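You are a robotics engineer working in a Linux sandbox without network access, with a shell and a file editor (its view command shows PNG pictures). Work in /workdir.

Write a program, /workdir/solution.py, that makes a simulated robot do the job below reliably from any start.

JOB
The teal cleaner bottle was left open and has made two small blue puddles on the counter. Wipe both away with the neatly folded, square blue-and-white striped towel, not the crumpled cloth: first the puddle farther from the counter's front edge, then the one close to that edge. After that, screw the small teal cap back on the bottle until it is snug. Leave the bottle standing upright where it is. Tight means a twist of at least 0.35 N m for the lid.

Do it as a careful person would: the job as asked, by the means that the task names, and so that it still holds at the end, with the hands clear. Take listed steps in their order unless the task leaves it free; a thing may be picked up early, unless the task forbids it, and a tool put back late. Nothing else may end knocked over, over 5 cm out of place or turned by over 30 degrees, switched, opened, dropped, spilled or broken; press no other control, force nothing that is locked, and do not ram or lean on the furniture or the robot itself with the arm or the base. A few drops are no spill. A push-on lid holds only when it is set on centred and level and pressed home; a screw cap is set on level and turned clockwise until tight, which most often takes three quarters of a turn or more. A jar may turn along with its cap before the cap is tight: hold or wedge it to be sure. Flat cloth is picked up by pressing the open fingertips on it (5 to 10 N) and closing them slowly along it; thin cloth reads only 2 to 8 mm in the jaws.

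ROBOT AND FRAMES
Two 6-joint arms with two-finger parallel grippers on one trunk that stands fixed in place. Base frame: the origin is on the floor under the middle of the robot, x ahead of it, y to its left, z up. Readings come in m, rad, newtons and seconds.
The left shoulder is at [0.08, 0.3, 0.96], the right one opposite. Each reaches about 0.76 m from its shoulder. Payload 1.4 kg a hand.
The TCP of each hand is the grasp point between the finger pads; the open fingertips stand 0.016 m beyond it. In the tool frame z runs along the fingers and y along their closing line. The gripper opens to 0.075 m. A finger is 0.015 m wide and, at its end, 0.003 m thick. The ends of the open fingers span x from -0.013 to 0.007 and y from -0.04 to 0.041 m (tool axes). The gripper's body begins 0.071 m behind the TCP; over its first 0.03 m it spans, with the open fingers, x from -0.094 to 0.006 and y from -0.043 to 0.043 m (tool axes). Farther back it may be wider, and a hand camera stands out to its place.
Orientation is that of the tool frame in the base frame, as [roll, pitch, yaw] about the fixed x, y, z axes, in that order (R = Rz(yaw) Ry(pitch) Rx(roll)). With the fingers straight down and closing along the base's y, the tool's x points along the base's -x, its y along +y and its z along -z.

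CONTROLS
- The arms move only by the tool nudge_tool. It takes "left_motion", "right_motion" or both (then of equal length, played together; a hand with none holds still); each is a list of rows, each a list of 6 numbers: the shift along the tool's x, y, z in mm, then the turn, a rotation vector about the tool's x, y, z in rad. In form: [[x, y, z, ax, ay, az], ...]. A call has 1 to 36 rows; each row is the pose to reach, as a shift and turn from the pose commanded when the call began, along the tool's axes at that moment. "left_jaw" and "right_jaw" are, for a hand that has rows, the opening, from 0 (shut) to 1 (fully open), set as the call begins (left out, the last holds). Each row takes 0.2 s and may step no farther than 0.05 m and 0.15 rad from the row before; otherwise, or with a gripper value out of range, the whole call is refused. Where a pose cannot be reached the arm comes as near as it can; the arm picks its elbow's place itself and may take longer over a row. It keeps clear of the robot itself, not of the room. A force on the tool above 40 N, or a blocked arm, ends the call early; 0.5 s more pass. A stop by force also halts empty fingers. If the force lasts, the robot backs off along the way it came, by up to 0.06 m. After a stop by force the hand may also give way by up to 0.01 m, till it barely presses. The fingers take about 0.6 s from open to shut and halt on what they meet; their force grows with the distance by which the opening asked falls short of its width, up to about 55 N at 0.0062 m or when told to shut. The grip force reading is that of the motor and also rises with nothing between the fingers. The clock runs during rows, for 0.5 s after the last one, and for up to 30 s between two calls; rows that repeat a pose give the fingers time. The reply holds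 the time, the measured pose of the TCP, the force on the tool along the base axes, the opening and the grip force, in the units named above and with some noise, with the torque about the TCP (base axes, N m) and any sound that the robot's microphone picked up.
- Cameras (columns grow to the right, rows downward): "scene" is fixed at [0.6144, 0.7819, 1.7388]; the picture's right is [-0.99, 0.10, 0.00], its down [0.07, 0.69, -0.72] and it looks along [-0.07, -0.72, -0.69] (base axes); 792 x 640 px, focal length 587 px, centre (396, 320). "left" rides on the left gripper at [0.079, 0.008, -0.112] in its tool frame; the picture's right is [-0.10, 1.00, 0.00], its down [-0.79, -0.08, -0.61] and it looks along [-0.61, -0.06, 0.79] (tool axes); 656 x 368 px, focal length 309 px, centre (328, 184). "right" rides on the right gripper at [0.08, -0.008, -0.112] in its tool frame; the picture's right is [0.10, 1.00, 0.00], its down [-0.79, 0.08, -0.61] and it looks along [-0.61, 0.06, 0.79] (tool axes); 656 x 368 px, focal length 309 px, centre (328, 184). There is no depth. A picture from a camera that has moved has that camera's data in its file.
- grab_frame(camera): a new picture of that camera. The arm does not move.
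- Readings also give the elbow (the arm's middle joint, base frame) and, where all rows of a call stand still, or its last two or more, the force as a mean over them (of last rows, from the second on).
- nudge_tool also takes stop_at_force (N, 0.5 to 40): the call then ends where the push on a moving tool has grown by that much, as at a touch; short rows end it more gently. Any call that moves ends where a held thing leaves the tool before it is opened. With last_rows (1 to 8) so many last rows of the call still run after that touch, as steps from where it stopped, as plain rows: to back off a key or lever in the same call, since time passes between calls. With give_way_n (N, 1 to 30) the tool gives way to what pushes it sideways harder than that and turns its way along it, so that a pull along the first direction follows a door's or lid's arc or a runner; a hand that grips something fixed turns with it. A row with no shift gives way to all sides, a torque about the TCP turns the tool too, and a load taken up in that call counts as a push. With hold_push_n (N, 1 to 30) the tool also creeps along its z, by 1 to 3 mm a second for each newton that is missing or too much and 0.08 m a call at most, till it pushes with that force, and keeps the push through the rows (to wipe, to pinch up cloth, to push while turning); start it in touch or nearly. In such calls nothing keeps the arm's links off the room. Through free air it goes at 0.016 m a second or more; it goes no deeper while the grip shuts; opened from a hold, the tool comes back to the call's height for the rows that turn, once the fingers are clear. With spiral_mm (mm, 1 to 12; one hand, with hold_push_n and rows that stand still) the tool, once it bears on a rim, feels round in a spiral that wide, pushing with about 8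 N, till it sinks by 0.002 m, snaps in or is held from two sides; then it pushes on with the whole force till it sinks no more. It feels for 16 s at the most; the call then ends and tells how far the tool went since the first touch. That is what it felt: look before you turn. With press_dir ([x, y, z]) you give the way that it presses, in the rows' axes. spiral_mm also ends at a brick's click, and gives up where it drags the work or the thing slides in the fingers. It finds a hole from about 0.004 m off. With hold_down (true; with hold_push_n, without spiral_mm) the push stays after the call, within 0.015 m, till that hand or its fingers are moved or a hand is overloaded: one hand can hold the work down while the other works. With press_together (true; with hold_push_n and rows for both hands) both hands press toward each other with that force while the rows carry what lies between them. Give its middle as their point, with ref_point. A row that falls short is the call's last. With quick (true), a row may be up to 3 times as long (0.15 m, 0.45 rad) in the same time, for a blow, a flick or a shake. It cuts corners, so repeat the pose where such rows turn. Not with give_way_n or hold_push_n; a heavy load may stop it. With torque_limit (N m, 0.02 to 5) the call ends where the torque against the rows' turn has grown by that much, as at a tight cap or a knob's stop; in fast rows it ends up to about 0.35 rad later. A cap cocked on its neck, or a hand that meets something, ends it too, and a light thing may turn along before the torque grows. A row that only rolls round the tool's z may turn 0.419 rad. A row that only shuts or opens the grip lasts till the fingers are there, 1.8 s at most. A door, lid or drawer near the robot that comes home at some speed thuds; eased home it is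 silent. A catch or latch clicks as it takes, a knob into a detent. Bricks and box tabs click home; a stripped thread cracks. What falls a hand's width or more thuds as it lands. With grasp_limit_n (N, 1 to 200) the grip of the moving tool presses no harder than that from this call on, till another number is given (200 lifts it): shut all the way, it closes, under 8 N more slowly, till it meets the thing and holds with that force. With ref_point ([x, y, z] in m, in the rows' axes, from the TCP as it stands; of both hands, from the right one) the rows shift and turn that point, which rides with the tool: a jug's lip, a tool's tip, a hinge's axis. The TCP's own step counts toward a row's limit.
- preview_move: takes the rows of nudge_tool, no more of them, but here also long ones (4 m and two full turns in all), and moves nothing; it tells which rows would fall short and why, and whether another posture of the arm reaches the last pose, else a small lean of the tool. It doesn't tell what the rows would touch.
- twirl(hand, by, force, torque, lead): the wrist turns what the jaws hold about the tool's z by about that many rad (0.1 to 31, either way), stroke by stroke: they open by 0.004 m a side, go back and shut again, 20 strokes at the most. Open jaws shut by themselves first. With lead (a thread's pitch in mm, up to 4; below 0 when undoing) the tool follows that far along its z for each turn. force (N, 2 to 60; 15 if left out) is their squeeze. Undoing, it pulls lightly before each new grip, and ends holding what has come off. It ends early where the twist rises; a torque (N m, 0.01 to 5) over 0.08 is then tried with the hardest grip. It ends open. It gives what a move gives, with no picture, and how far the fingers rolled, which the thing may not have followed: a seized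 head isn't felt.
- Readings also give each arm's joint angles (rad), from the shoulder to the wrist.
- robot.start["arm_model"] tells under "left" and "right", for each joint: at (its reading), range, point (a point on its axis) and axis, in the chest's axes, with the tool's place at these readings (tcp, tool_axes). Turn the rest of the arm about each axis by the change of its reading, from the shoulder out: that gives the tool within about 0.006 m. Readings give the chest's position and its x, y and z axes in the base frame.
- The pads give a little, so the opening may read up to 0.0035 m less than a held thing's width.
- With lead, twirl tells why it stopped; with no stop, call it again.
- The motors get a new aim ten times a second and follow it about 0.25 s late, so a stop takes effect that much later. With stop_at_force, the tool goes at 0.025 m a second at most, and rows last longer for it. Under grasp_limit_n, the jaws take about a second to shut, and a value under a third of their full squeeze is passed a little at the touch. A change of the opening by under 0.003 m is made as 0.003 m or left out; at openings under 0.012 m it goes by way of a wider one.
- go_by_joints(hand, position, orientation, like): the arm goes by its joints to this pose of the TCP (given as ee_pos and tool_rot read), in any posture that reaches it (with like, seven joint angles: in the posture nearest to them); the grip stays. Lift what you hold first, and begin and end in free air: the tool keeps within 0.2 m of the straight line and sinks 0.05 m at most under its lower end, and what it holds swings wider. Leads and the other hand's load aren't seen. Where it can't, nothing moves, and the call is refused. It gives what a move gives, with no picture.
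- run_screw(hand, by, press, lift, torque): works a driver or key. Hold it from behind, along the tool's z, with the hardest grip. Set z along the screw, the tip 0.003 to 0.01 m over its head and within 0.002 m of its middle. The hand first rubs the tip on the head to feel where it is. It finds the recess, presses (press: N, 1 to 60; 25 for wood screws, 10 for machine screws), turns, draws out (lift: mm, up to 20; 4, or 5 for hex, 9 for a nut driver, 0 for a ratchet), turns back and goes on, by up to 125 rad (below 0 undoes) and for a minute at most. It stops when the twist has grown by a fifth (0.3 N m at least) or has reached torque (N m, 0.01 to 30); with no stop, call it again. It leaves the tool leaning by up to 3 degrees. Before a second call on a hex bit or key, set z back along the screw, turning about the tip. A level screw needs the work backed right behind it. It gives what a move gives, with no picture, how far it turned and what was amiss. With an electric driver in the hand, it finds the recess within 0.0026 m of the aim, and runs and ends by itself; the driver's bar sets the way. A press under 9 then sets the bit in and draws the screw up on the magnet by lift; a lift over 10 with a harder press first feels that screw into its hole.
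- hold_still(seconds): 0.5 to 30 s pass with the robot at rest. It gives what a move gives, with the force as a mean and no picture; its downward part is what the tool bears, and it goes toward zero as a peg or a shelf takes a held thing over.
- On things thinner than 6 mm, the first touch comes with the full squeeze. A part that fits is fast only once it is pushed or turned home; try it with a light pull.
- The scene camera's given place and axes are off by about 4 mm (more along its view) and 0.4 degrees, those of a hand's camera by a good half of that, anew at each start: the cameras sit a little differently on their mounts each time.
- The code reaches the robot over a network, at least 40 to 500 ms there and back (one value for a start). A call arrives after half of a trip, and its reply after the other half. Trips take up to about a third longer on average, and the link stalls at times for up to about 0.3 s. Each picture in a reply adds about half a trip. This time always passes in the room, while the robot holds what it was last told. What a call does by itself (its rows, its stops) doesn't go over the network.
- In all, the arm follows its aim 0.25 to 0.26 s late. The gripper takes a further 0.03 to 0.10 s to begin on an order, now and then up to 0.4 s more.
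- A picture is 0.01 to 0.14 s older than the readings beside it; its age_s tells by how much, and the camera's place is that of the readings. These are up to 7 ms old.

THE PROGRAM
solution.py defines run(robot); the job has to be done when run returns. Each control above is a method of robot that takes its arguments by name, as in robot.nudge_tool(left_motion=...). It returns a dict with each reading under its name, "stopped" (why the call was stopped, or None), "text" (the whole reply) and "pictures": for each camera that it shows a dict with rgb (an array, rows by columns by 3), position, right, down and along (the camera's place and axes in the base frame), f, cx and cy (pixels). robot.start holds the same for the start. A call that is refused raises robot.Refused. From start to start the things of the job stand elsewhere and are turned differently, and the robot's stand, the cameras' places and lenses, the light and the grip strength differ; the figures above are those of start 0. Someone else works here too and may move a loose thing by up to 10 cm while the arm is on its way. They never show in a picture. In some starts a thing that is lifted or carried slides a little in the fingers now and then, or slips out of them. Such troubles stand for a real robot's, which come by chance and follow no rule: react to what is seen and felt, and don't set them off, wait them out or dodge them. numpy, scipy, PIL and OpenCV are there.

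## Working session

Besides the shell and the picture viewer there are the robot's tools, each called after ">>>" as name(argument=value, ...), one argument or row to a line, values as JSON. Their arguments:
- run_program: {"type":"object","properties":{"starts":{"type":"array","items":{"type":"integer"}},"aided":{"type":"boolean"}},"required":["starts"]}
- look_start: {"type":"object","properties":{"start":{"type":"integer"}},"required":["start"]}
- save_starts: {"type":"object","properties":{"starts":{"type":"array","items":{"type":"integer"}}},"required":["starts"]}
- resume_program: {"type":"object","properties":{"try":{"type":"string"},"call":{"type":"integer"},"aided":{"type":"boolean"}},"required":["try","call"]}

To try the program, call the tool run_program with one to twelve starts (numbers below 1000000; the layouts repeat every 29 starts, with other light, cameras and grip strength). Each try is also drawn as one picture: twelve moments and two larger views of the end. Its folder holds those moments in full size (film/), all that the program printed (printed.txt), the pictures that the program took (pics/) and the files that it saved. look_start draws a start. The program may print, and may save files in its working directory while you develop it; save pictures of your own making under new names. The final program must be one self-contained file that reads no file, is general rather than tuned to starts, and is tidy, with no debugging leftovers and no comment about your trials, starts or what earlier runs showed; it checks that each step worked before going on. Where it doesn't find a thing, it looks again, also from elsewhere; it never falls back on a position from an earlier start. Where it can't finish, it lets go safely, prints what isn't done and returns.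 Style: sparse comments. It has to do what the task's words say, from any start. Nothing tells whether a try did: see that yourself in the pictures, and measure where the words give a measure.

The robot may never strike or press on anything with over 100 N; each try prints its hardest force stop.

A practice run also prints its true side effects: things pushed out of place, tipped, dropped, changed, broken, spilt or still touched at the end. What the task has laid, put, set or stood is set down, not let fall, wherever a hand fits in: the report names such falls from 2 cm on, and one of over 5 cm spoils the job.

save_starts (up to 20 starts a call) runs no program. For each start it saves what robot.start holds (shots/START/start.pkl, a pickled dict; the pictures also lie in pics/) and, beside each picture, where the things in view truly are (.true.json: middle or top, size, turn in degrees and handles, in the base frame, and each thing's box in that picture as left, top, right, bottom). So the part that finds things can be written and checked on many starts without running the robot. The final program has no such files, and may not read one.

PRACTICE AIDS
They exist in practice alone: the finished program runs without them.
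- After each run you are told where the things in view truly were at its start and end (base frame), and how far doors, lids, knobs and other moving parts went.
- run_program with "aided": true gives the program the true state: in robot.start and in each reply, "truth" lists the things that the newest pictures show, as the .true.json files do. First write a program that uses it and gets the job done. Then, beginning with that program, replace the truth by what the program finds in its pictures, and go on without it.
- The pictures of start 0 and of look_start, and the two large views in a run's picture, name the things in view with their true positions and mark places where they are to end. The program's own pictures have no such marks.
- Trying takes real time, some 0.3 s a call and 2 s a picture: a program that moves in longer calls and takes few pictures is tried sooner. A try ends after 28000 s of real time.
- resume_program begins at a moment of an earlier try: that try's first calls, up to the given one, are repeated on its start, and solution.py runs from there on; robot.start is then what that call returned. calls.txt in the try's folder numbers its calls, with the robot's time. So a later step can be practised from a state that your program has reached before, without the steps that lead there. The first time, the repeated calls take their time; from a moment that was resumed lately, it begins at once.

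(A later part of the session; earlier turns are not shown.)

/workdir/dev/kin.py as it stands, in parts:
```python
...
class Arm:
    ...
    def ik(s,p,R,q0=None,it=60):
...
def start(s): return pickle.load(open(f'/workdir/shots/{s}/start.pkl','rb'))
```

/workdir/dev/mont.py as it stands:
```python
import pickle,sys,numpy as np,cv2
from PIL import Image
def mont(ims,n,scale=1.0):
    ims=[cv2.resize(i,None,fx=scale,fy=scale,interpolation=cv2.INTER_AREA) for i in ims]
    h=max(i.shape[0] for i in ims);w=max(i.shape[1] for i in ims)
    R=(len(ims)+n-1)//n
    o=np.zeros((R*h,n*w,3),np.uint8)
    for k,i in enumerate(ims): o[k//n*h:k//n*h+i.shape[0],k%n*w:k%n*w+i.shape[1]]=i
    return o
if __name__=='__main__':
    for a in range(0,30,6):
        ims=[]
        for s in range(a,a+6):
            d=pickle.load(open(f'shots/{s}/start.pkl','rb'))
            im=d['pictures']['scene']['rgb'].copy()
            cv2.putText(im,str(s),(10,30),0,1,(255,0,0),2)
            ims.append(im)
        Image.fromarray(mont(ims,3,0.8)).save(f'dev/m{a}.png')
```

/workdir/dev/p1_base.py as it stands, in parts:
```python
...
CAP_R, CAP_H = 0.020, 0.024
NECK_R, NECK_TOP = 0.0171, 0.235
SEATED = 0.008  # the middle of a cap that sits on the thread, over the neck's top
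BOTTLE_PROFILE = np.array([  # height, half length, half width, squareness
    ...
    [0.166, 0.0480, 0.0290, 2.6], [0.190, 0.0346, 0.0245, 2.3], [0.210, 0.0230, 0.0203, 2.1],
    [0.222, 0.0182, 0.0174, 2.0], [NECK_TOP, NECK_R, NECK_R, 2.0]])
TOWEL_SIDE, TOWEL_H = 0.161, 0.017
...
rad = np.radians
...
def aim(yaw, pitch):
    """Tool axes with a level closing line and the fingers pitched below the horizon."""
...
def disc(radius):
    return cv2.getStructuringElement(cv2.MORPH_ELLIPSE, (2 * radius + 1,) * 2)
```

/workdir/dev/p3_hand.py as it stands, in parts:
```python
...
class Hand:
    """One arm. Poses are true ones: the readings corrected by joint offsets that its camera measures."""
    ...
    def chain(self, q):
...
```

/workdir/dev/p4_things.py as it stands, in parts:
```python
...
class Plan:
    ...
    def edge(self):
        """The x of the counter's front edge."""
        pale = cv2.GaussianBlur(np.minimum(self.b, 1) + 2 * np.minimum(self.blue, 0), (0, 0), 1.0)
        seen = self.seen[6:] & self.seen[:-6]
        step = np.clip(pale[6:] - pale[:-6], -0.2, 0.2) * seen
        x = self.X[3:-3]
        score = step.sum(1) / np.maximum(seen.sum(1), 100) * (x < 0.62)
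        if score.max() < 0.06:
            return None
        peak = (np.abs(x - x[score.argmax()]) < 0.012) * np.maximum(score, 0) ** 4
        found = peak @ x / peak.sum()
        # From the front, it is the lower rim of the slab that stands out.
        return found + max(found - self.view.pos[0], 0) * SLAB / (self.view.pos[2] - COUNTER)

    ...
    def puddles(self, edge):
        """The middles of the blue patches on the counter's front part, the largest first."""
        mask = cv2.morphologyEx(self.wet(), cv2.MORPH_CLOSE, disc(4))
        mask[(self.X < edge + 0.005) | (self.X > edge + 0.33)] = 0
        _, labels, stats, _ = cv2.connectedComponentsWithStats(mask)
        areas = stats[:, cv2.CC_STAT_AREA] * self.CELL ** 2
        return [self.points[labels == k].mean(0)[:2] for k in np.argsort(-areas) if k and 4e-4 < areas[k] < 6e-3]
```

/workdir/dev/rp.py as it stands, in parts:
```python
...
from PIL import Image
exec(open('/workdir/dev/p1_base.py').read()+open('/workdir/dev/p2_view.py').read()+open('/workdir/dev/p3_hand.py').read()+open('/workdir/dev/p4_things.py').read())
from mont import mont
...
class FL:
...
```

View /workdir/dev/v.png

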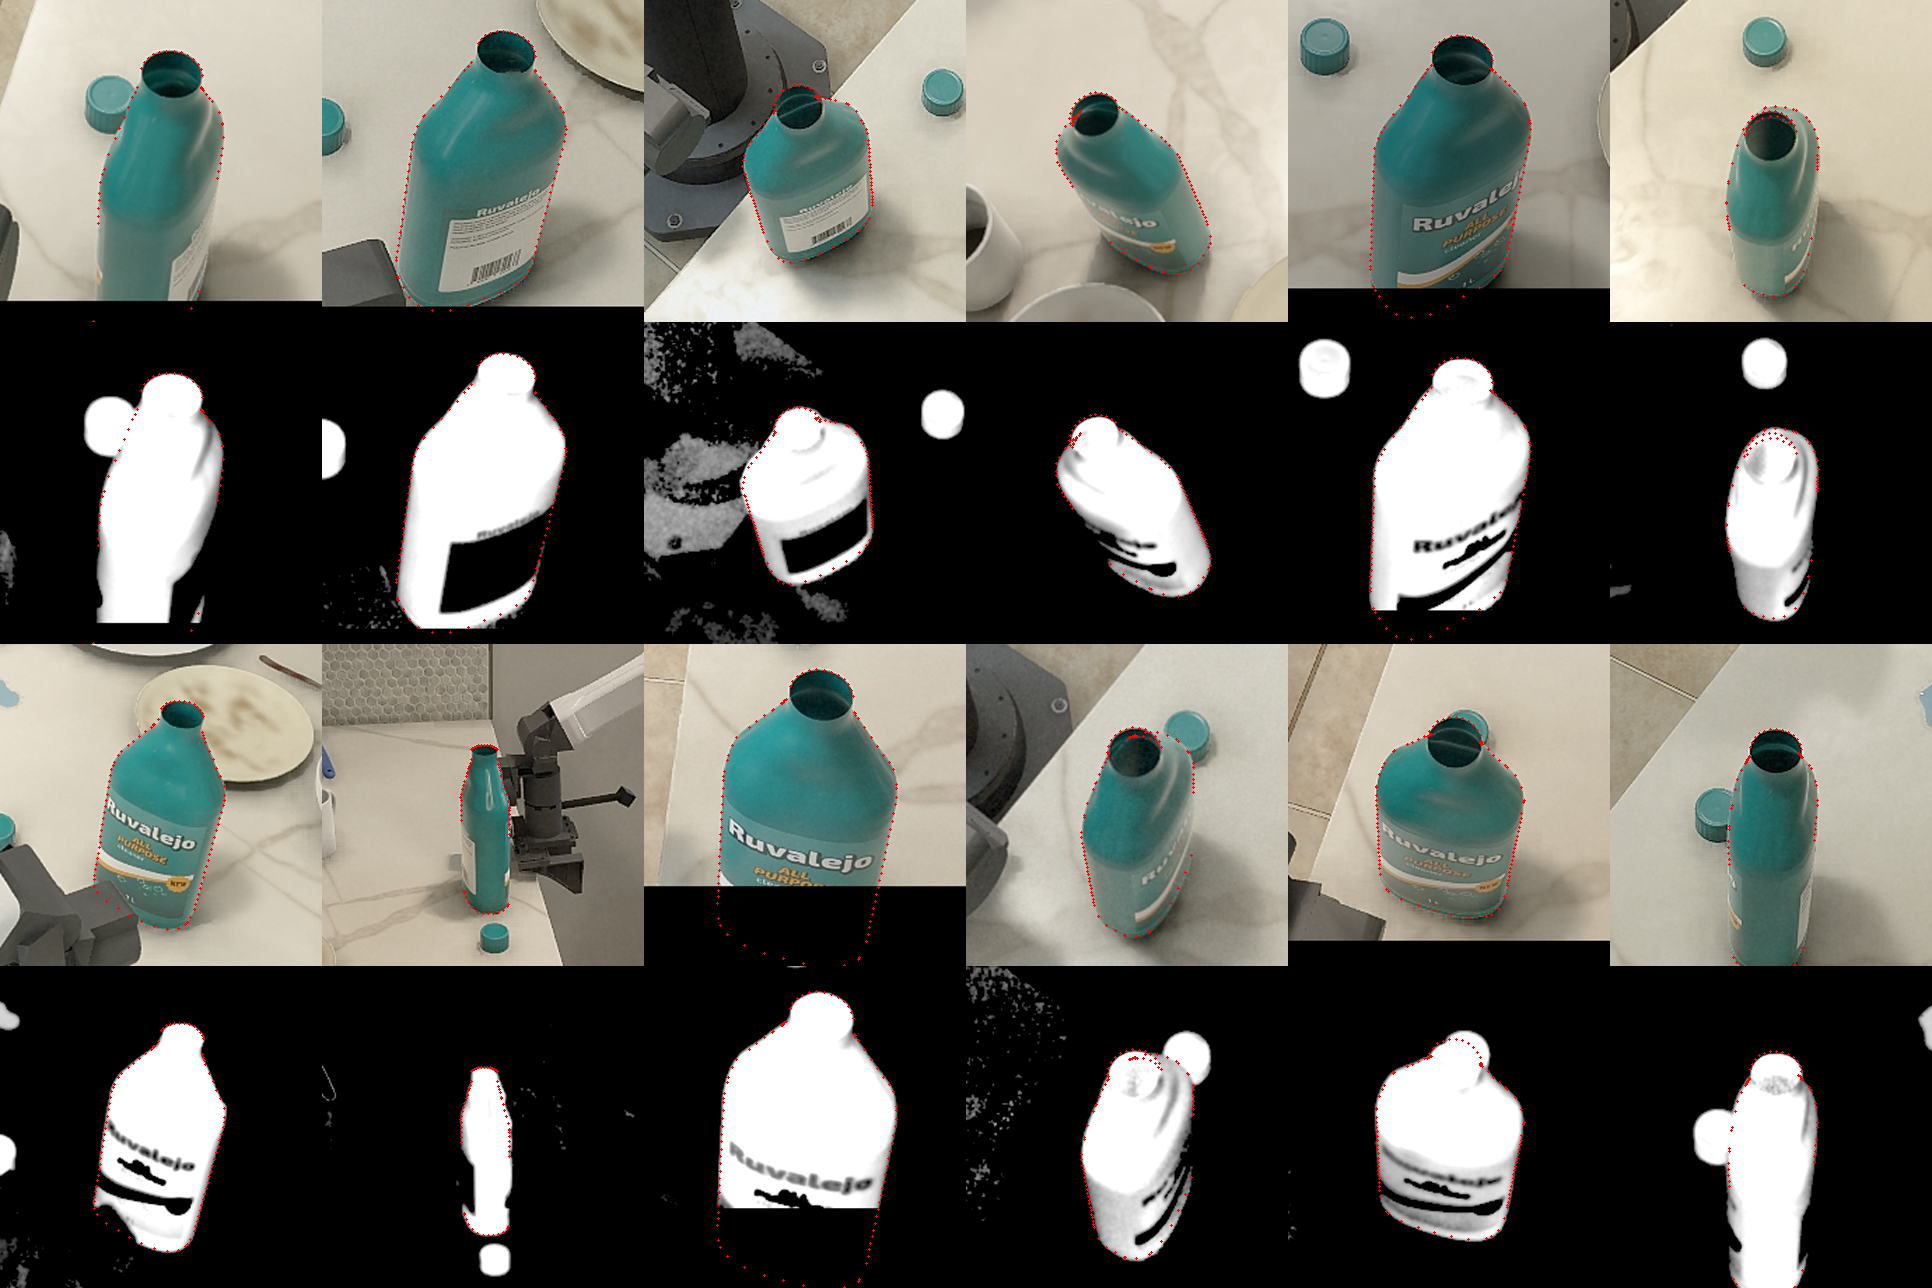

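```bash
cd /workdir/dev; python3 - <<'E'
s=open('p1_base.py').read()
s=s.replace('0.0171, 0.235\nSEATED = 0.008','0.0171, 0.2335\nSEATED = 0.009').replace('[0.222, 0.0182, 0.0174, 2.0]','[0.221, 0.0182, 0.0174, 2.0]')
open('p1_base.py','w').write(s)
s=open('p4_things.py').read()
s=s.replace('''        peak = (np.abs(x - x[score.argmax()]) < 0.012) * np.maximum(score, 0) ** 4
''','''        deepest = x[score > max(0.05, 0.45 * score.max())].max()
        peak = (x > deepest - 0.02) * np.maximum(score, 0) ** 4
''')
old=s[s.index("        return [self.points[labels == k]"):]
s=s.replace(old,'''        bare = (np.abs(self.blue) < 0.08) & (self.b > 0.45)
        found = []
        for k in np.argsort(-areas):
            if k and 6e-4 < areas[k] < 6e-3:
                patch = (labels == k).astype(np.uint8)
                around = (cv2.dilate(patch, disc(10)) > cv2.dilate(patch, disc(3))) & self.seen
                if bare[around].sum() > 0.8 * around.sum():
                    found.append(self.points[patch > 0].mean(0)[:2])
        return found
''')
open('p4_things.py','w').write(s)
E
OMP_NUM_THREADS=1 python3 t5.py | sed 's/array//g; s/\.0\([],]\)/\1/g' | cut -d'|' -f3,5 | cut -c1-80 | paste - -
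cat > r3.py <<'E'
from rp import *
from kin import start,truth
S=start(0)
for side,y in(('left',0.3),('right',-0.3)):
    h=Hand(FL(S),side)
    for r,z,p in((0.2,1.0,80),(0.16,1.0,80),(0.16,0.98,90),(0.2,1.02,70),(0.24,1.03,60)):
        q=h.ik(np.array([0.06+r,y,z]),aim(0,rad(p)));print(side,r,z,p,q,None if q is None else h.chain(q)[3][2:5].round(2).tolist())
E
python3 r3.py
```

```text
 edge -5 | pud [[-32, -167], [-159, -65]] t 0.8 1.7	 edge -2 | pud [[-34, -169], [-159, -80]] t 0.9 1.7
 edge 7 | pud [[-149, -61], [-19, -163]] t 0.9 1.7	 edge 1 | pud [[-24, -165], [-154, -64]] t 1.2 2.0
 edge 9 | pud [[-149, -69], [-20, -169]] t 0.8 1.7	 edge 6 | pud [[-150, -76], [-21, -177]] t 0.9 1.8
 edge 22 | pud [[-15, -169], [-143, -69]] t 0.9 1.6	 edge 8 | pud [[-20, -170], [-150, -70]] t 1.3 2.1
 edge 9 | pud [[-149, -64], [-18, -164]] t 0.9 1.7	 edge 7 | pud [[-150, -56], [-19, -157]] t 1.1 2.0
 edge 9 | pud [[-149, -77], [-20, -175]] t 1.1 2.0	 edge 14 | pud [[-145, -62], [-14, -163]] t 0.9 1.9
 edge -8 | pud [[-30, -149], [-165, -43]] t 1.2 2.4	 edge 14 | pud [[-17, -167], [-147, -66]] t 1.2 2.0
 edge -4 | pud [[-30, -166], [-161, -67]] t 1.2 2.0	 edge 13 | pud [[-143, -63], [-13, -164]] t 0.9 1.8
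 edge -7 | pud [[-33, -172], [-164, -72]] t 1.0 1.8	 edge 5 | pud [[-24, -169]] t 1.0 1.9
 edge 9 | pud [[-18, -173], [-149, -74]] t 1.7 2.6	 edge 4 | pud [[-22, -171], [-152, -70]] t 0.7 1.5
 edge 13 | pud [[-148, -75], [-16, -174]] t 0.8 1.6	 edge 12 | pud [[-146, -62], [-16, -163]] t 1.0 2.0
 edge 7 | pud [[-151, -80], [-22, -178]] t 1.3 2.3	 edge 7 | pud [[-21, -175], [-152, -77]] t 1.7 2.6
 edge 7 | pud [[-21, -174], [-151, -75]] t 2.5 3.4	 edge 6 | pud [[-152, -77], [-22, -177]] t 1.0 1.8
 edge 8 | pud [[-150, -50], [-17, -152]] t 1.1 2.0	 edge 20 | pud [[-6, -166], [-138, -66]] t 0.9 1.9
 edge 25 | pud [[-3, -160], [-133, -60]] t 0.9 1.8	 edge 22 | pud [[-4, -161], [-136, -61]] t 0.9 1.7
 edge 3 | pud [[-155, -69], [-25, -169]] t 0.9 1.8	 edge 3 | pud [[-154, -62], [-24, -164]] t 1.0 1.9
 edge 9 | pud [[-149, -71], [-20, -171]] t 1.2 2.2	 edge 9 | pud [[-148, -67], [-18, -168]] t 1.0 1.9
 edge 1 | pud [[-157, -75], [-28, -174]] t 1.4 2.3	 edge 8 | pud [[-150, -68], [-21, -168]] t 1.3 2.2
 edge 7 | pud [[-154, -69], [-23, -168]] t 1.1 1.9	 edge 6 | pud [[-20, -169], [-151, -68]] t 1.1 2.0
 edge 16 | pud [[-142, -65], [-13, -165], [-159, 5], [-109, -613]] t 1.2 2.1	 edge 15 | pud [] t 0.8 1.6
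left 0.2 1.0 80 [-0.0002 -0.2646  1.959   1.2728  1.5708 -0.0004] [[0.01, 0.3, 1.21], [0.26, 0.3, 1.24], [0.31, 0.3, 1.18]]
left 0.16 1.0 80 [-0.0003 -0.4177  2.058   1.3269  1.5708 -0.0005] [[-0.03, 0.3, 1.2], [0.22, 0.3, 1.24], [0.27, 0.3, 1.18]]
left 0.16 0.98 90 [-0.0003 -0.2617  2.0522  1.3512  1.5708 -0.0004] [[0.01, 0.3, 1.22], [0.26, 0.3, 1.22], [0.3, 0.3, 1.15]]
left 0.2 1.02 70 [-0.0003 -0.4139  1.9888  1.2178  1.5707 -0.0004] [[-0.03, 0.3, 1.2], [0.22, 0.3, 1.26], [0.28, 0.3, 1.2]]
left 0.24 1.03 60 [-0.0003 -0.4192  1.9949  1.0424  1.5707 -0.0004] [[-0.03, 0.3, 1.2], [0.22, 0.3, 1.26], [0.29, 0.3, 1.22]]
right 0.2 1.0 80 [ 0.0004 -0.2645  1.9588  1.2728  1.5708  0.0005] [[0.01, -0.3, 1.21], [0.26, -0.3, 1.24], [0.31, -0.3, 1.18]]
right 0.16 1.0 80 [ 0.0005 -0.4177  2.0578  1.3269  1.5708  0.0006] [[-0.03, -0.3, 1.2], [0.22, -0.3, 1.24], [0.27, -0.3, 1.18]]
right 0.16 0.98 90 [ 0.0005 -0.2617  2.0521  1.3512  1.5707  0.0005] [[0.01, -0.3, 1.22], [0.26, -0.3, 1.22], [0.3, -0.3, 1.15]]
right 0.2 1.02 70 [ 0.0005 -0.4139  1.9886  1.2178  1.5709  0.0005] [[-0.03, -0.3, 1.2], [0.22, -0.3, 1.26], [0.28, -0.3, 1.2]]
right 0.24 1.03 60 [ 0.0005 -0.4191  1.9947  1.0424  1.571   0.0004] [[-0.03, -0.3, 1.2], [0.22, -0.3, 1.26], [0.29, -0.3, 1.22]]
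```

```bash
cd /workdir/dev; ls; cat p1_base.py; cat p2_view.py
```

```text
bfit.py
blk.py
bottle.npy
dbg.py
e1.py
e2.py
e3.py
e4.py
e5.py
e6.py
e7.py
ident.py
kin.py
lag.py
lib0.py
m0.png
m12.png
m18.png
m24.png
m6.png
mk.sh
model5.py
mont.py
p1_base.py
p2_view.py
p3_hand.py
p4_things.py
pm.py
r2.py
r3.py
reach.py
rp.py
t1.py
t2.py
t3.py
t4.py
t5.py
t6.py
v.png
v1.png
vp.py
vp2.py
import cv2
import numpy as np
from scipy.ndimage import map_coordinates
from scipy.optimize import least_squares
from scipy.spatial.transform import Rotation

# Sizes of the things and of the furniture, in m.
COUNTER, SLAB = 0.914, 0.03
CAP_R, CAP_H = 0.020, 0.024
NECK_R, NECK_TOP = 0.0171, 0.2335
SEATED = 0.009  # the middle of a cap that sits on the thread, over the neck's top
BOTTLE_PROFILE = np.array([  # height, half length, half width, squareness
    [0.000, 0.0460, 0.0270, 3.0], [0.004, 0.0495, 0.0300, 3.0], [0.155, 0.0498, 0.0300, 2.9],
    [0.166, 0.0480, 0.0290, 2.6], [0.190, 0.0346, 0.0245, 2.3], [0.210, 0.0230, 0.0203, 2.1],
    [0.221, 0.0182, 0.0174, 2.0], [NECK_TOP, NECK_R, NECK_R, 2.0]])
TOWEL_SIDE, TOWEL_H = 0.161, 0.017
JAW_SPAN = 0.075

UP = np.array([0.0, 0.0, 1.0])
rad = np.radians
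norm = np.linalg.norm


class Trouble(Exception):
    pass


def rot(v):
    return Rotation.from_rotvec(v).as_matrix()


def rotvec(R):
    return Rotation.from_matrix(R).as_rotvec()


def unit(v):
    return v / norm(v, axis=-1, keepdims=True)


def heading(angle):
    return np.array([np.cos(angle), np.sin(angle), 0.0])


def wrap(angle, period):
    return (angle + period / 2) % period - period / 2


def aim(yaw, pitch):
    """Tool axes with a level closing line and the fingers pitched below the horizon."""
    z = heading(yaw) * np.cos(pitch) - UP * np.sin(pitch)
    y = heading(yaw + np.pi / 2)
    return np.column_stack([np.cross(y, z), y, z])




def disc(radius):
    return cv2.getStructuringElement(cv2.MORPH_ELLIPSE, (2 * radius + 1,) * 2)
class View:
    """A picture with its camera."""

    def __init__(self, picture):
        self.rgb = picture["rgb"]
        self.img = self.rgb.astype(np.float32)
        self.f = picture["f"]
        self.centre = np.array([picture["cx"], picture["cy"]]) - 0.5
        self.pos = np.array(picture["position"], float)
        axes = np.column_stack([picture["right"], picture["down"], picture["along"]])
        self.R = Rotation.from_matrix(axes).as_matrix()
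        self.size = np.array(self.rgb.shape[1::-1])
        self.hidden = np.zeros(self.rgb.shape[:2], np.uint8)
        pixels = self.img[::4, ::4].reshape(-1, 3)
        low, high = np.percentile(pixels.min(1), [60, 90])
        white = np.median(pixels[(pixels.min(1) >= low) & (pixels.min(1) <= high)], 0) + 1
        r, g, b = (cv2.GaussianBlur(self.img, (0, 0), 0.7) * (white.mean() / white)).transpose(2, 0, 1)
        green = (g - r) / (g + r + 25)
        hue = np.clip((0.34 - np.abs(b - g) / (g + 12)) / 0.1, 0, 1)
        self.teal = (green > 0.14) & (hue > 0.5) & (b < 1.1 * g + 4)
        self.tint = (np.sqrt(np.clip((green - 0.02) / 0.16, 0, 1)) * hue).astype(np.float32)

    def project(self, points):
        d = (np.asarray(points) - self.pos) @ self.R
        return self.centre + self.f * d[..., :2] / np.maximum(d[..., 2:], 1e-3)

    def rays(self, uv):
        d = (np.asarray(uv, float) - self.centre) / self.f
        return np.concatenate([d, np.ones_like(d[..., :1])], -1) @ self.R.T

    def on_level(self, uv, z):
        d = self.rays(uv)
        return self.pos + d * (z - self.pos[2]) / np.minimum(d[..., 2:], -1e-6)

    def inside(self, uv, margin=1):
        return np.all((uv >= margin) & (uv <= self.size - 1 - margin), -1)

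    def sample(self, layer, uv):
        return map_coordinates(layer, [uv[..., 1], uv[..., 0]], order=1, mode="nearest")

    def hide(self, points, grow=0):
        hull = cv2.convexHull(np.clip(self.project(points), -5000, 5000).astype(np.int32))
        cv2.fillConvexPoly(self.hidden, hull, 1)
        if grow:
            cv2.polylines(self.hidden, [hull], True, 1, 2 * grow)


def outline(view, foot, axis, radius, height, parts, bevel=0.0):
    """Picture points and outward normals of a cylinder's outline.

    parts maps "top", "foot" and "side" to the share of each that is wanted."""
    toward = view.pos - foot
    level = toward @ axis
    flat = toward - level * axis
    u = unit(flat)
    v = np.cross(axis, u)
    tangent = np.arccos(min(0.99, radius / norm(flat)))
    points, along = [], []
    for name, h, r, far in (("top", height, radius - bevel, level > height), ("foot", 0.0, radius, level < 0)):
        if name in parts:
            a = np.linspace(-1, 1, 25) * parts[name]
            a = np.pi + a * (np.pi - tangent) if far else a * tangent
            c, s = np.cos(a)[:, None], np.sin(a)[:, None]
            points.append(foot + h * axis + r * (c * u + s * v))
            along.append(c * v - s * u)
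    if "side" in parts:
        h = np.linspace(*parts["side"], 10)[:, None] * height
        for a in (tangent, -tangent):
            points.append(foot + h * axis + radius * (np.cos(a) * u + np.sin(a) * v))
            along.append(np.tile(axis, (10, 1)))
    points, along = np.vstack(points), np.vstack(along)
    uv = view.project(points)
    normals = unit(view.project(points + 1e-4 * along) - uv) @ [[0, 1], [-1, 0]]
    middle = view.project(foot + axis * height / 2)
    return uv, normals * np.sign(np.sum(normals * (uv - middle), 1))[:, None]


def search_outline(view, shape, guess, reach):
    """The place within reach of the guess where the shape best borders a teal patch."""
    ray = unit(guess - view.pos)
    distance = norm(guess - view.pos)
    best = (-1.0, guess)
    pad = int(min(220, 1.3 * reach * view.f / distance)) + 2
    layer = np.pad(np.where(view.hidden > 0, np.nan, view.tint), 2 * pad + 8, constant_values=np.nan)
    for scale in np.exp(np.arange(-1, 1.01, 0.25) * min(reach / distance, 0.2)):
        place = view.pos + ray * distance * scale
        uv, normals = shape(place)
        score = np.zeros((2 * pad + 1, 2 * pad + 1), np.float32)
        gap = np.clip(0.0012 * view.f / distance, 1.5, 3.0)
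        for point, normal in zip(uv, normals):
            if view.inside(point, 6 - pad):
                (u0, v0), (u1, v1) = np.round([point - gap * normal, point + gap * normal]).astype(int) + pad + 8
                n = 2 * pad + 1
                score += np.nan_to_num(layer[v0:v0 + n, u0:u0 + n] - layer[v1:v1 + n, u1:u1 + n])
        v, u = np.unravel_index(score.argmax(), score.shape)
        if score[v, u] / len(uv) > best[0]:
            moved = view.rays(view.project(place) + [u - pad, v - pad])
            best = (score[v, u] / len(uv), view.pos + moved * ((place - view.pos) @ view.R[:, 2]))
    return best


def find_edges(view, uv, normals, reach):
    """For each point, how far along its normal teal gives way to something else, and a weight."""
    steps = np.arange(-reach - 3, reach + 3.01, 0.5)
    at = uv[:, None] + steps[None, :, None] * normals[:, None]
    colour = np.stack([view.sample(view.img[..., k], at) for k in range(3)], -1)
    teal = view.sample(view.tint, at)
    slope = norm(colour[:, 2:] - colour[:, :-2], axis=-1)[:, 5:-5]
    border = np.clip(teal[:, :-12] - teal[:, 12:], 0, 1)
    offsets = steps[6:-6]
    peak = (slope * border).argmax(1)
    rows = np.arange(len(uv))
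    near = (np.abs(offsets - offsets[peak][:, None]) < 1.6) * slope ** 2 + 1e-9
    shift = (near * offsets).sum(1) / near.sum(1)
    weight = np.clip(slope[rows, peak] / 20, 0, 1) * (border[rows, peak] > 0.25)
    clear = view.inside(uv + shift[:, None] * normals, 3) & (view.sample(view.hidden, uv) == 0)
    return shift, weight * clear


def fit_outline(view, shape, start, spread, prior=None):
    """Refines the shape's parameters on the picture's edges; also gives the share of edges that agree."""
    x = np.array(start, float)
    prior = start if prior is None else prior
    for reach in (5, 3, 2.5):
        uv, normals = shape(x)
        shift, weight = find_edges(view, uv, normals, reach)
        edges = uv + shift[:, None] * normals

        def misses(y):
            return np.r_[weight * np.sum((shape(y)[0] - edges) * normals, 1) / 0.4, (y - prior) / spread]

        x = least_squares(misses, x, loss="soft_l1", x_scale=spread, max_nfev=12).x
    off = np.abs(np.sum((shape(x)[0] - edges) * normals, 1))
    return x, np.mean((weight > 0.15) & (off < 1.2))


def neck_shape(view, axis=UP):
    return lambda top: outline(view, top - 0.016 * axis, axis, NECK_R, 0.016, {"top": 0.95, "side": (0.45, 0.92)})


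def cap_shape(view, parts, axis=UP):
    def shape(x):
        a = axis if len(x) == 3 else unit(axis + np.r_[x[3:], 0])
        return outline(view, x[:3] - a * CAP_H / 2, a, CAP_R, CAP_H, parts, bevel=0.0008)

    return shape


STANDING_CAP = {"top": 0.9, "foot": 0.9, "side": (0.1, 0.85)}
HELD_CAP = {"top": 0.55, "foot": 0.97, "side": (0.02, 0.25)}


def locate(view, shape, guess, reach, least=0.5):
    score, place = search_outline(view, shape, guess, reach)
    if score < 0.3:
        return None
    place, share = fit_outline(view, shape, place, np.full(3, 0.02))
    return place if share >= least else None


def box(low, high):
    return np.stack(np.meshgrid(*zip(low, high)), -1).reshape(-1, 3)


def straight_edges(view):
    """Normals of the planes through the camera and each straight edge, and the edges' lengths."""
    grey = np.clip(330 * (view.img.mean(2) / 255) ** 0.6, 0, 255).astype(np.uint8)
    found = cv2.createLineSegmentDetector(cv2.LSD_REFINE_STD, 0.8, 0.6, 1.0).detect(grey)[0]
    ends = np.zeros((0, 2, 2)) if found is None else found.reshape(-1, 2, 2)
    skip = cv2.dilate(view.hidden | view.teal, np.ones((15, 15), np.uint8))
    lengths = norm(ends[:, 0] - ends[:, 1], axis=1)
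    covered = sum(view.sample(skip, ends[:, 0] * t + ends[:, 1] * (1 - t)) for t in (0.1, 0.5, 0.9))
    keep = (lengths > 18) & (covered < 2)
    return unit(np.cross(view.rays(ends[keep, 0]), view.rays(ends[keep, 1]))), lengths[keep]
```

```bash
cd /workdir/dev; cat p3_hand.py
```

```text
def hand_hull(opening):
    """Points on the fingers, the gripper's body, the wrist and, last, the camera, in tool axes."""
    half = opening / 2
    finger = np.array([(0.007, half + 0.004, 0.016), (-0.013, half + 0.004, 0.016), (0.007, half + 0.012, -0.015),
                       (0.007, half + 0.022, -0.045), (-0.055, half + 0.022, -0.045), (0.007, half + 0.028, -0.071),
                       (-0.094, half + 0.028, -0.071)])
    return np.vstack([finger, finger * [1, -1, 1], [(-0.044, 0, -0.071), (0.006, 0, -0.071)],
                      box([-0.094, -0.048, -0.1], [0.006, 0.048, -0.071]),
                      box([-0.08, -0.035, -0.2], [-0.01, 0.035, -0.14]),
                      box([0.067, -0.02, -0.124], [0.092, 0.02, -0.1])])


class Hand:
    """One arm. Poses are true ones: the readings corrected by joint offsets that its camera measures."""

    JOINTS = [0, 1, 3, 4, 5, 6]
    STIFFNESS = np.array([80.0, 80.0, 80.0, 10.0, 10.0, 10.0])
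    OFFSET_SPREAD = rad([0.4, 0.4, 0.4, 2.5, 2.5, 3.0])
    EASY = np.array([0.0, 0.4, 1.5, 0.0, 1.57, 0.0])

    def __init__(self, link, side):
        self.link, self.side = link, side
        model = link.reading["arm_model"][side]
        chest = np.array(link.reading["chest position"])
        self.q0 = np.array(model["at"])[self.JOINTS]
        self.axes = unit(np.array(model["axis"])[self.JOINTS])
        self.points = np.array(model["point"])[self.JOINTS] + chest
        self.low, self.high = (np.array(model["range"])[self.JOINTS] + [0.04, -0.04]).T
        self.low[2] = 0.3
        self.p0 = np.array(model["tcp"]) + chest
        self.R0 = Rotation.from_matrix(np.array(model["tool_axes"]).T).as_matrix()
        self.offsets = np.zeros(6)
        self.lines = []
        self.sent = self.read_pose()

    def get(self, name):
        return self.link.reading[f"{self.side}_{name}"]

    def angles(self):
        return np.array(self.get("joint angles"))[self.JOINTS]

    def read_pose(self):
        return np.array(self.get("ee_pos")), Rotation.from_euler("xyz", self.get("tool_rot")).as_matrix()

    def chain(self, q):
        R, t, axes, points = np.eye(3), np.zeros(3), [], []
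        for axis, point, turn in zip(self.axes, self.points, rot(self.axes * (q - self.q0)[:, None])):
            axes.append(R @ axis)
            points.append(R @ point + t)
            t = t + R @ (point - turn @ point)
            R = R @ turn
        return R @ self.p0 + t, R @ self.R0, np.array(axes), np.array(points)

    def fk(self, q):
        return self.chain(q)[:2]

    def jacobian(self, q):
        p, _, axes, points = self.chain(q)
        return np.vstack([np.cross(axes, p - points).T, axes.T])

    def ik(self, p, R, seed=None, strict=True):
        """Joint readings for a true pose, or None if it is out of reach."""
        q = self.EASY if seed is None else seed
        scale = np.array([1, 1, 1, 0.2, 0.2, 0.2])
        for _ in range(40):
            at, turned, axes, points = self.chain(q + self.offsets)
            miss = np.r_[p - at, rotvec(R @ turned.T)] * scale
            if norm(miss) < 1e-4:
                return q
            J = np.vstack([np.cross(axes, at - points).T, axes.T]) * scale[:, None]
            step = np.linalg.solve(J.T @ J + 1e-5 * np.eye(6), J.T @ miss)
            q = np.clip(q + step * min(1, 0.4 / np.abs(step).max()), self.low, self.high)
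        return None if strict else q

    def corrected(self, p, R, q):
        (a, A), (b, B) = self.fk(q), self.fk(q + self.offsets)
        return b + B @ A.T @ (p - a), B @ A.T @ R

    def pose(self):
        return self.corrected(*self.read_pose(), self.angles())

    def sent_angles(self):
        q = self.angles()
        for _ in range(4):
            at, turned = self.fk(q)
            J = self.jacobian(q)
            miss = np.r_[self.sent[0] - at, rotvec(self.sent[1] @ turned.T)]
            q = q + np.linalg.solve(J.T @ J + 1e-6 * np.eye(6), J.T @ miss)
        return q

    def cover(self, view):
        """Marks what this arm hides in another camera's picture."""
        p, R, _, points = self.chain(self.angles() + self.offsets)
        joints = [points[1], points[2], points[3], points[4], p + R @ [-0.044, 0, -0.11]]
        for a, b in zip(joints, joints[1:]):
            view.hide(np.vstack([end + box([-0.04] * 3, [0.04] * 3) for end in (a, b)]), grow=3)
        view.hide(p + hand_hull(self.get("grip_width"))[:-8] @ R.T, grow=5)
        view.hide(p + box([-0.02, -0.02, -0.13], [0.095, 0.02, -0.095]) @ R.T, grow=3)

    def look(self, picture=None, level=False):
        view = View(picture or self.link.picture(self.side))
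        p, R = self.read_pose()
        half = self.get("grip_width") / 2
        for s in (-1, 1):
            finger = [(0.007, half + 0.001, 0.016), (0.007, half + 0.004, 0.016), (0.007, half + 0.027, -0.071),
                      (0.0, half + 0.022, -0.045), (-0.08, half + 0.001, -0.06), (-0.08, half + 0.03, -0.07)]
            view.hide(p + np.array(finger) * [1, s, 1] @ R.T)
        view.hide(p + box([-0.09, -0.058, -0.1], [0.007, 0.058, -0.066]) @ R.T)
        if level:
            self.learn_offsets(view)
        view.pos, view.R = self.corrected(view.pos, view.R, self.angles())
        return view

    def learn_offsets(self, view):
        """Fits the joint offsets so that the room's straight edges run along the base axes."""
        normals, lengths = straight_edges(view)
        if len(lengths) < 6:
            return
        q = self.angles()
        if not self.lines:
            grid = rad(np.arange(-9, 9.1, 0.75))
            turns = np.stack(np.meshgrid(grid, grid, grid), -1).reshape(-1, 3)
            skew = np.abs(np.einsum("kij,nj->kni", rot(turns), normals)).min(2)
            best = turns[(np.exp(-0.5 * (skew / (0.008 + 0.3 / lengths)) ** 2) @ lengths).argmax()]
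            self.offsets[3:] = np.linalg.lstsq(self.jacobian(q)[3:, 3:], best, rcond=0.1)[0]
        self.lines.append((q, normals @ self.fk(q)[1], lengths))
        for gate in (0.03, 0.015, 0.012):
            information, pull = np.diag(self.OFFSET_SPREAD ** -2.0), -self.offsets / self.OFFSET_SPREAD ** 2
            for angles, in_tool, lengths in self.lines:
                _, R, axes, _ = self.chain(angles + self.offsets)
                n = in_tool @ R.T
                along = np.eye(3)[np.abs(n).argmin(1)]
                skew = np.sum(n * along, 1)
                weight = (1 / (0.003 + 1.5 * lengths ** -1.5)) ** 2 * np.exp(-(skew / (gate + 0.2 / lengths)) ** 2)
                A = np.cross(n, along)
                H, g = A.T @ (A * weight[:, None]), -A.T @ (skew * weight)
                # The arm also flexes a little differently in each posture.
                soften = np.linalg.inv(np.eye(3) + H * rad(0.4) ** 2)
                information = information + axes @ soften @ H @ axes.T
                pull = pull + axes @ soften @ g
            self.offsets = self.offsets + np.linalg.solve(information, pull)

    def send(self, path, jaw=None, **options):
        """Plays joint vectors as rows; stops at the first call that is cut short."""
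        poses = [self.fk(q) for q in path]
        for i in range(0, len(poses), 36):
            p, R = self.sent
            part = poses[i:i + 36]
            rows = [np.r_[R.T @ (a - p) * 1000, rotvec(R.T @ A)].tolist() for a, A in part]
            if jaw is not None:
                options[f"{self.side}_jaw"] = float(np.clip(jaw / JAW_SPAN, 0, 1))
            reply = self.link.call("nudge_tool", **{f"{self.side}_motion": rows}, **options)
            self.sent = part[-1]
            if reply["stopped"]:
                self.sent = self.read_pose()
                return reply["stopped"]
        return None

    def spaced(self, waypoints, step=0.035, turn=0.12):
        """Joint vectors from the commanded ones through the waypoints, close enough to be rows."""
        path, a = [], self.sent_angles()
        for b in waypoints:
            places = [self.fk(a + (b - a) * t) for t in np.linspace(0, 1, 5)]
            longest = max(max(norm(p1 - p0) / step, norm(rotvec(R1 @ R0.T)) / turn)
                          for (p0, R0), (p1, R1) in zip(places, places[1:]))
            n = int(4 * longest) + 1
            path += [a + (b - a) * (k + 1) / n for k in range(n)]
            a = b
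        return path

    def solve(self, p, R, seed=None):
        q = self.ik(p, R, self.angles() if seed is None else seed)
        q = self.ik(p, R) if q is None else q
        if q is None:
            raise Trouble(f"the {self.side} hand cannot reach {np.round(p, 2)}")
        return q

    def swing(self, p, R, step=0.035, **options):
        return self.send(self.spaced([self.solve(p, R)], step), **options)

    def line(self, start, end):
        (a, A), (b, B) = start, end
        turn = rotvec(B @ A.T)
        n = int(max(norm(b - a) / 0.03, norm(turn) / 0.11)) + 1
        path, q = [], self.angles()
        for t in np.arange(1, n + 1) / n:
            q = self.ik(a + (b - a) * t, rot(turn * t) @ A, q, strict=False)
            path.append(q)
        return path

    def move(self, p, R=None, step=0.035, **options):
        here = self.fk(self.sent_angles() + self.offsets)
        return self.send(self.spaced(self.line(here, (p, here[1] if R is None else R)), step), **options)

    def shift(self, by, rows=4, turn=(0, 0, 0), **options):
        """Moves the command on from where it is, so that the lag of the joints carries over."""
        q = self.sent_angles()
        p, R = self.fk(q + self.offsets)
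        end = self.ik(p + by, rot(turn) @ R, q, strict=False)
        return self.send(self.spaced([q + (end - q) * (k + 1) / rows for k in range(rows)]), **options)

    def settle(self, p, R, point=np.zeros(3), flat=0.001, upright=0.003, tries=7):
        """Brings a point of the tool to p against the joints' friction."""
        for _ in range(tries):
            at, turned = self.pose()
            miss, turn = p - at - turned @ point, rotvec(R @ turned.T)
            if norm(miss[:2]) < flat and abs(miss[2]) < upright and norm(turn) < rad(2):
                return True
            self.shift(miss * [1, 1, 0.7], turn=turn * 0.6 * (norm(turn) > rad(1)))
        return False

    def load(self, q, push):
        """The command that presses down with this force from the joint angles q."""
        return q - self.jacobian(q)[2] * push / self.STIFFNESS

    def grip(self, opening, force=None):
        options = {} if force is None else {"grasp_limit_n": force}
        self.send([self.sent_angles()] * 5, jaw=opening, **options)
        return self.get("grip_width")

    def anchor(self, p, R):
        """An absolute move, after which the commanded pose is known exactly."""
        p, R = self.fk(self.solve(p, R))
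        self.link.call("go_by_joints", hand=self.side, position=p.tolist(),
                       orientation=Rotation.from_matrix(R).as_euler("xyz").tolist())
        self.sent = p, R


class Link:
    def __init__(self, robot):
        self.robot, self.reading = robot, robot.start

    def call(self, name, **arguments):
        self.reading = getattr(self.robot, name)(**arguments)
        return self.reading

    def picture(self, camera):
        return self.robot.grab_frame(camera=camera)["pictures"][camera]
```

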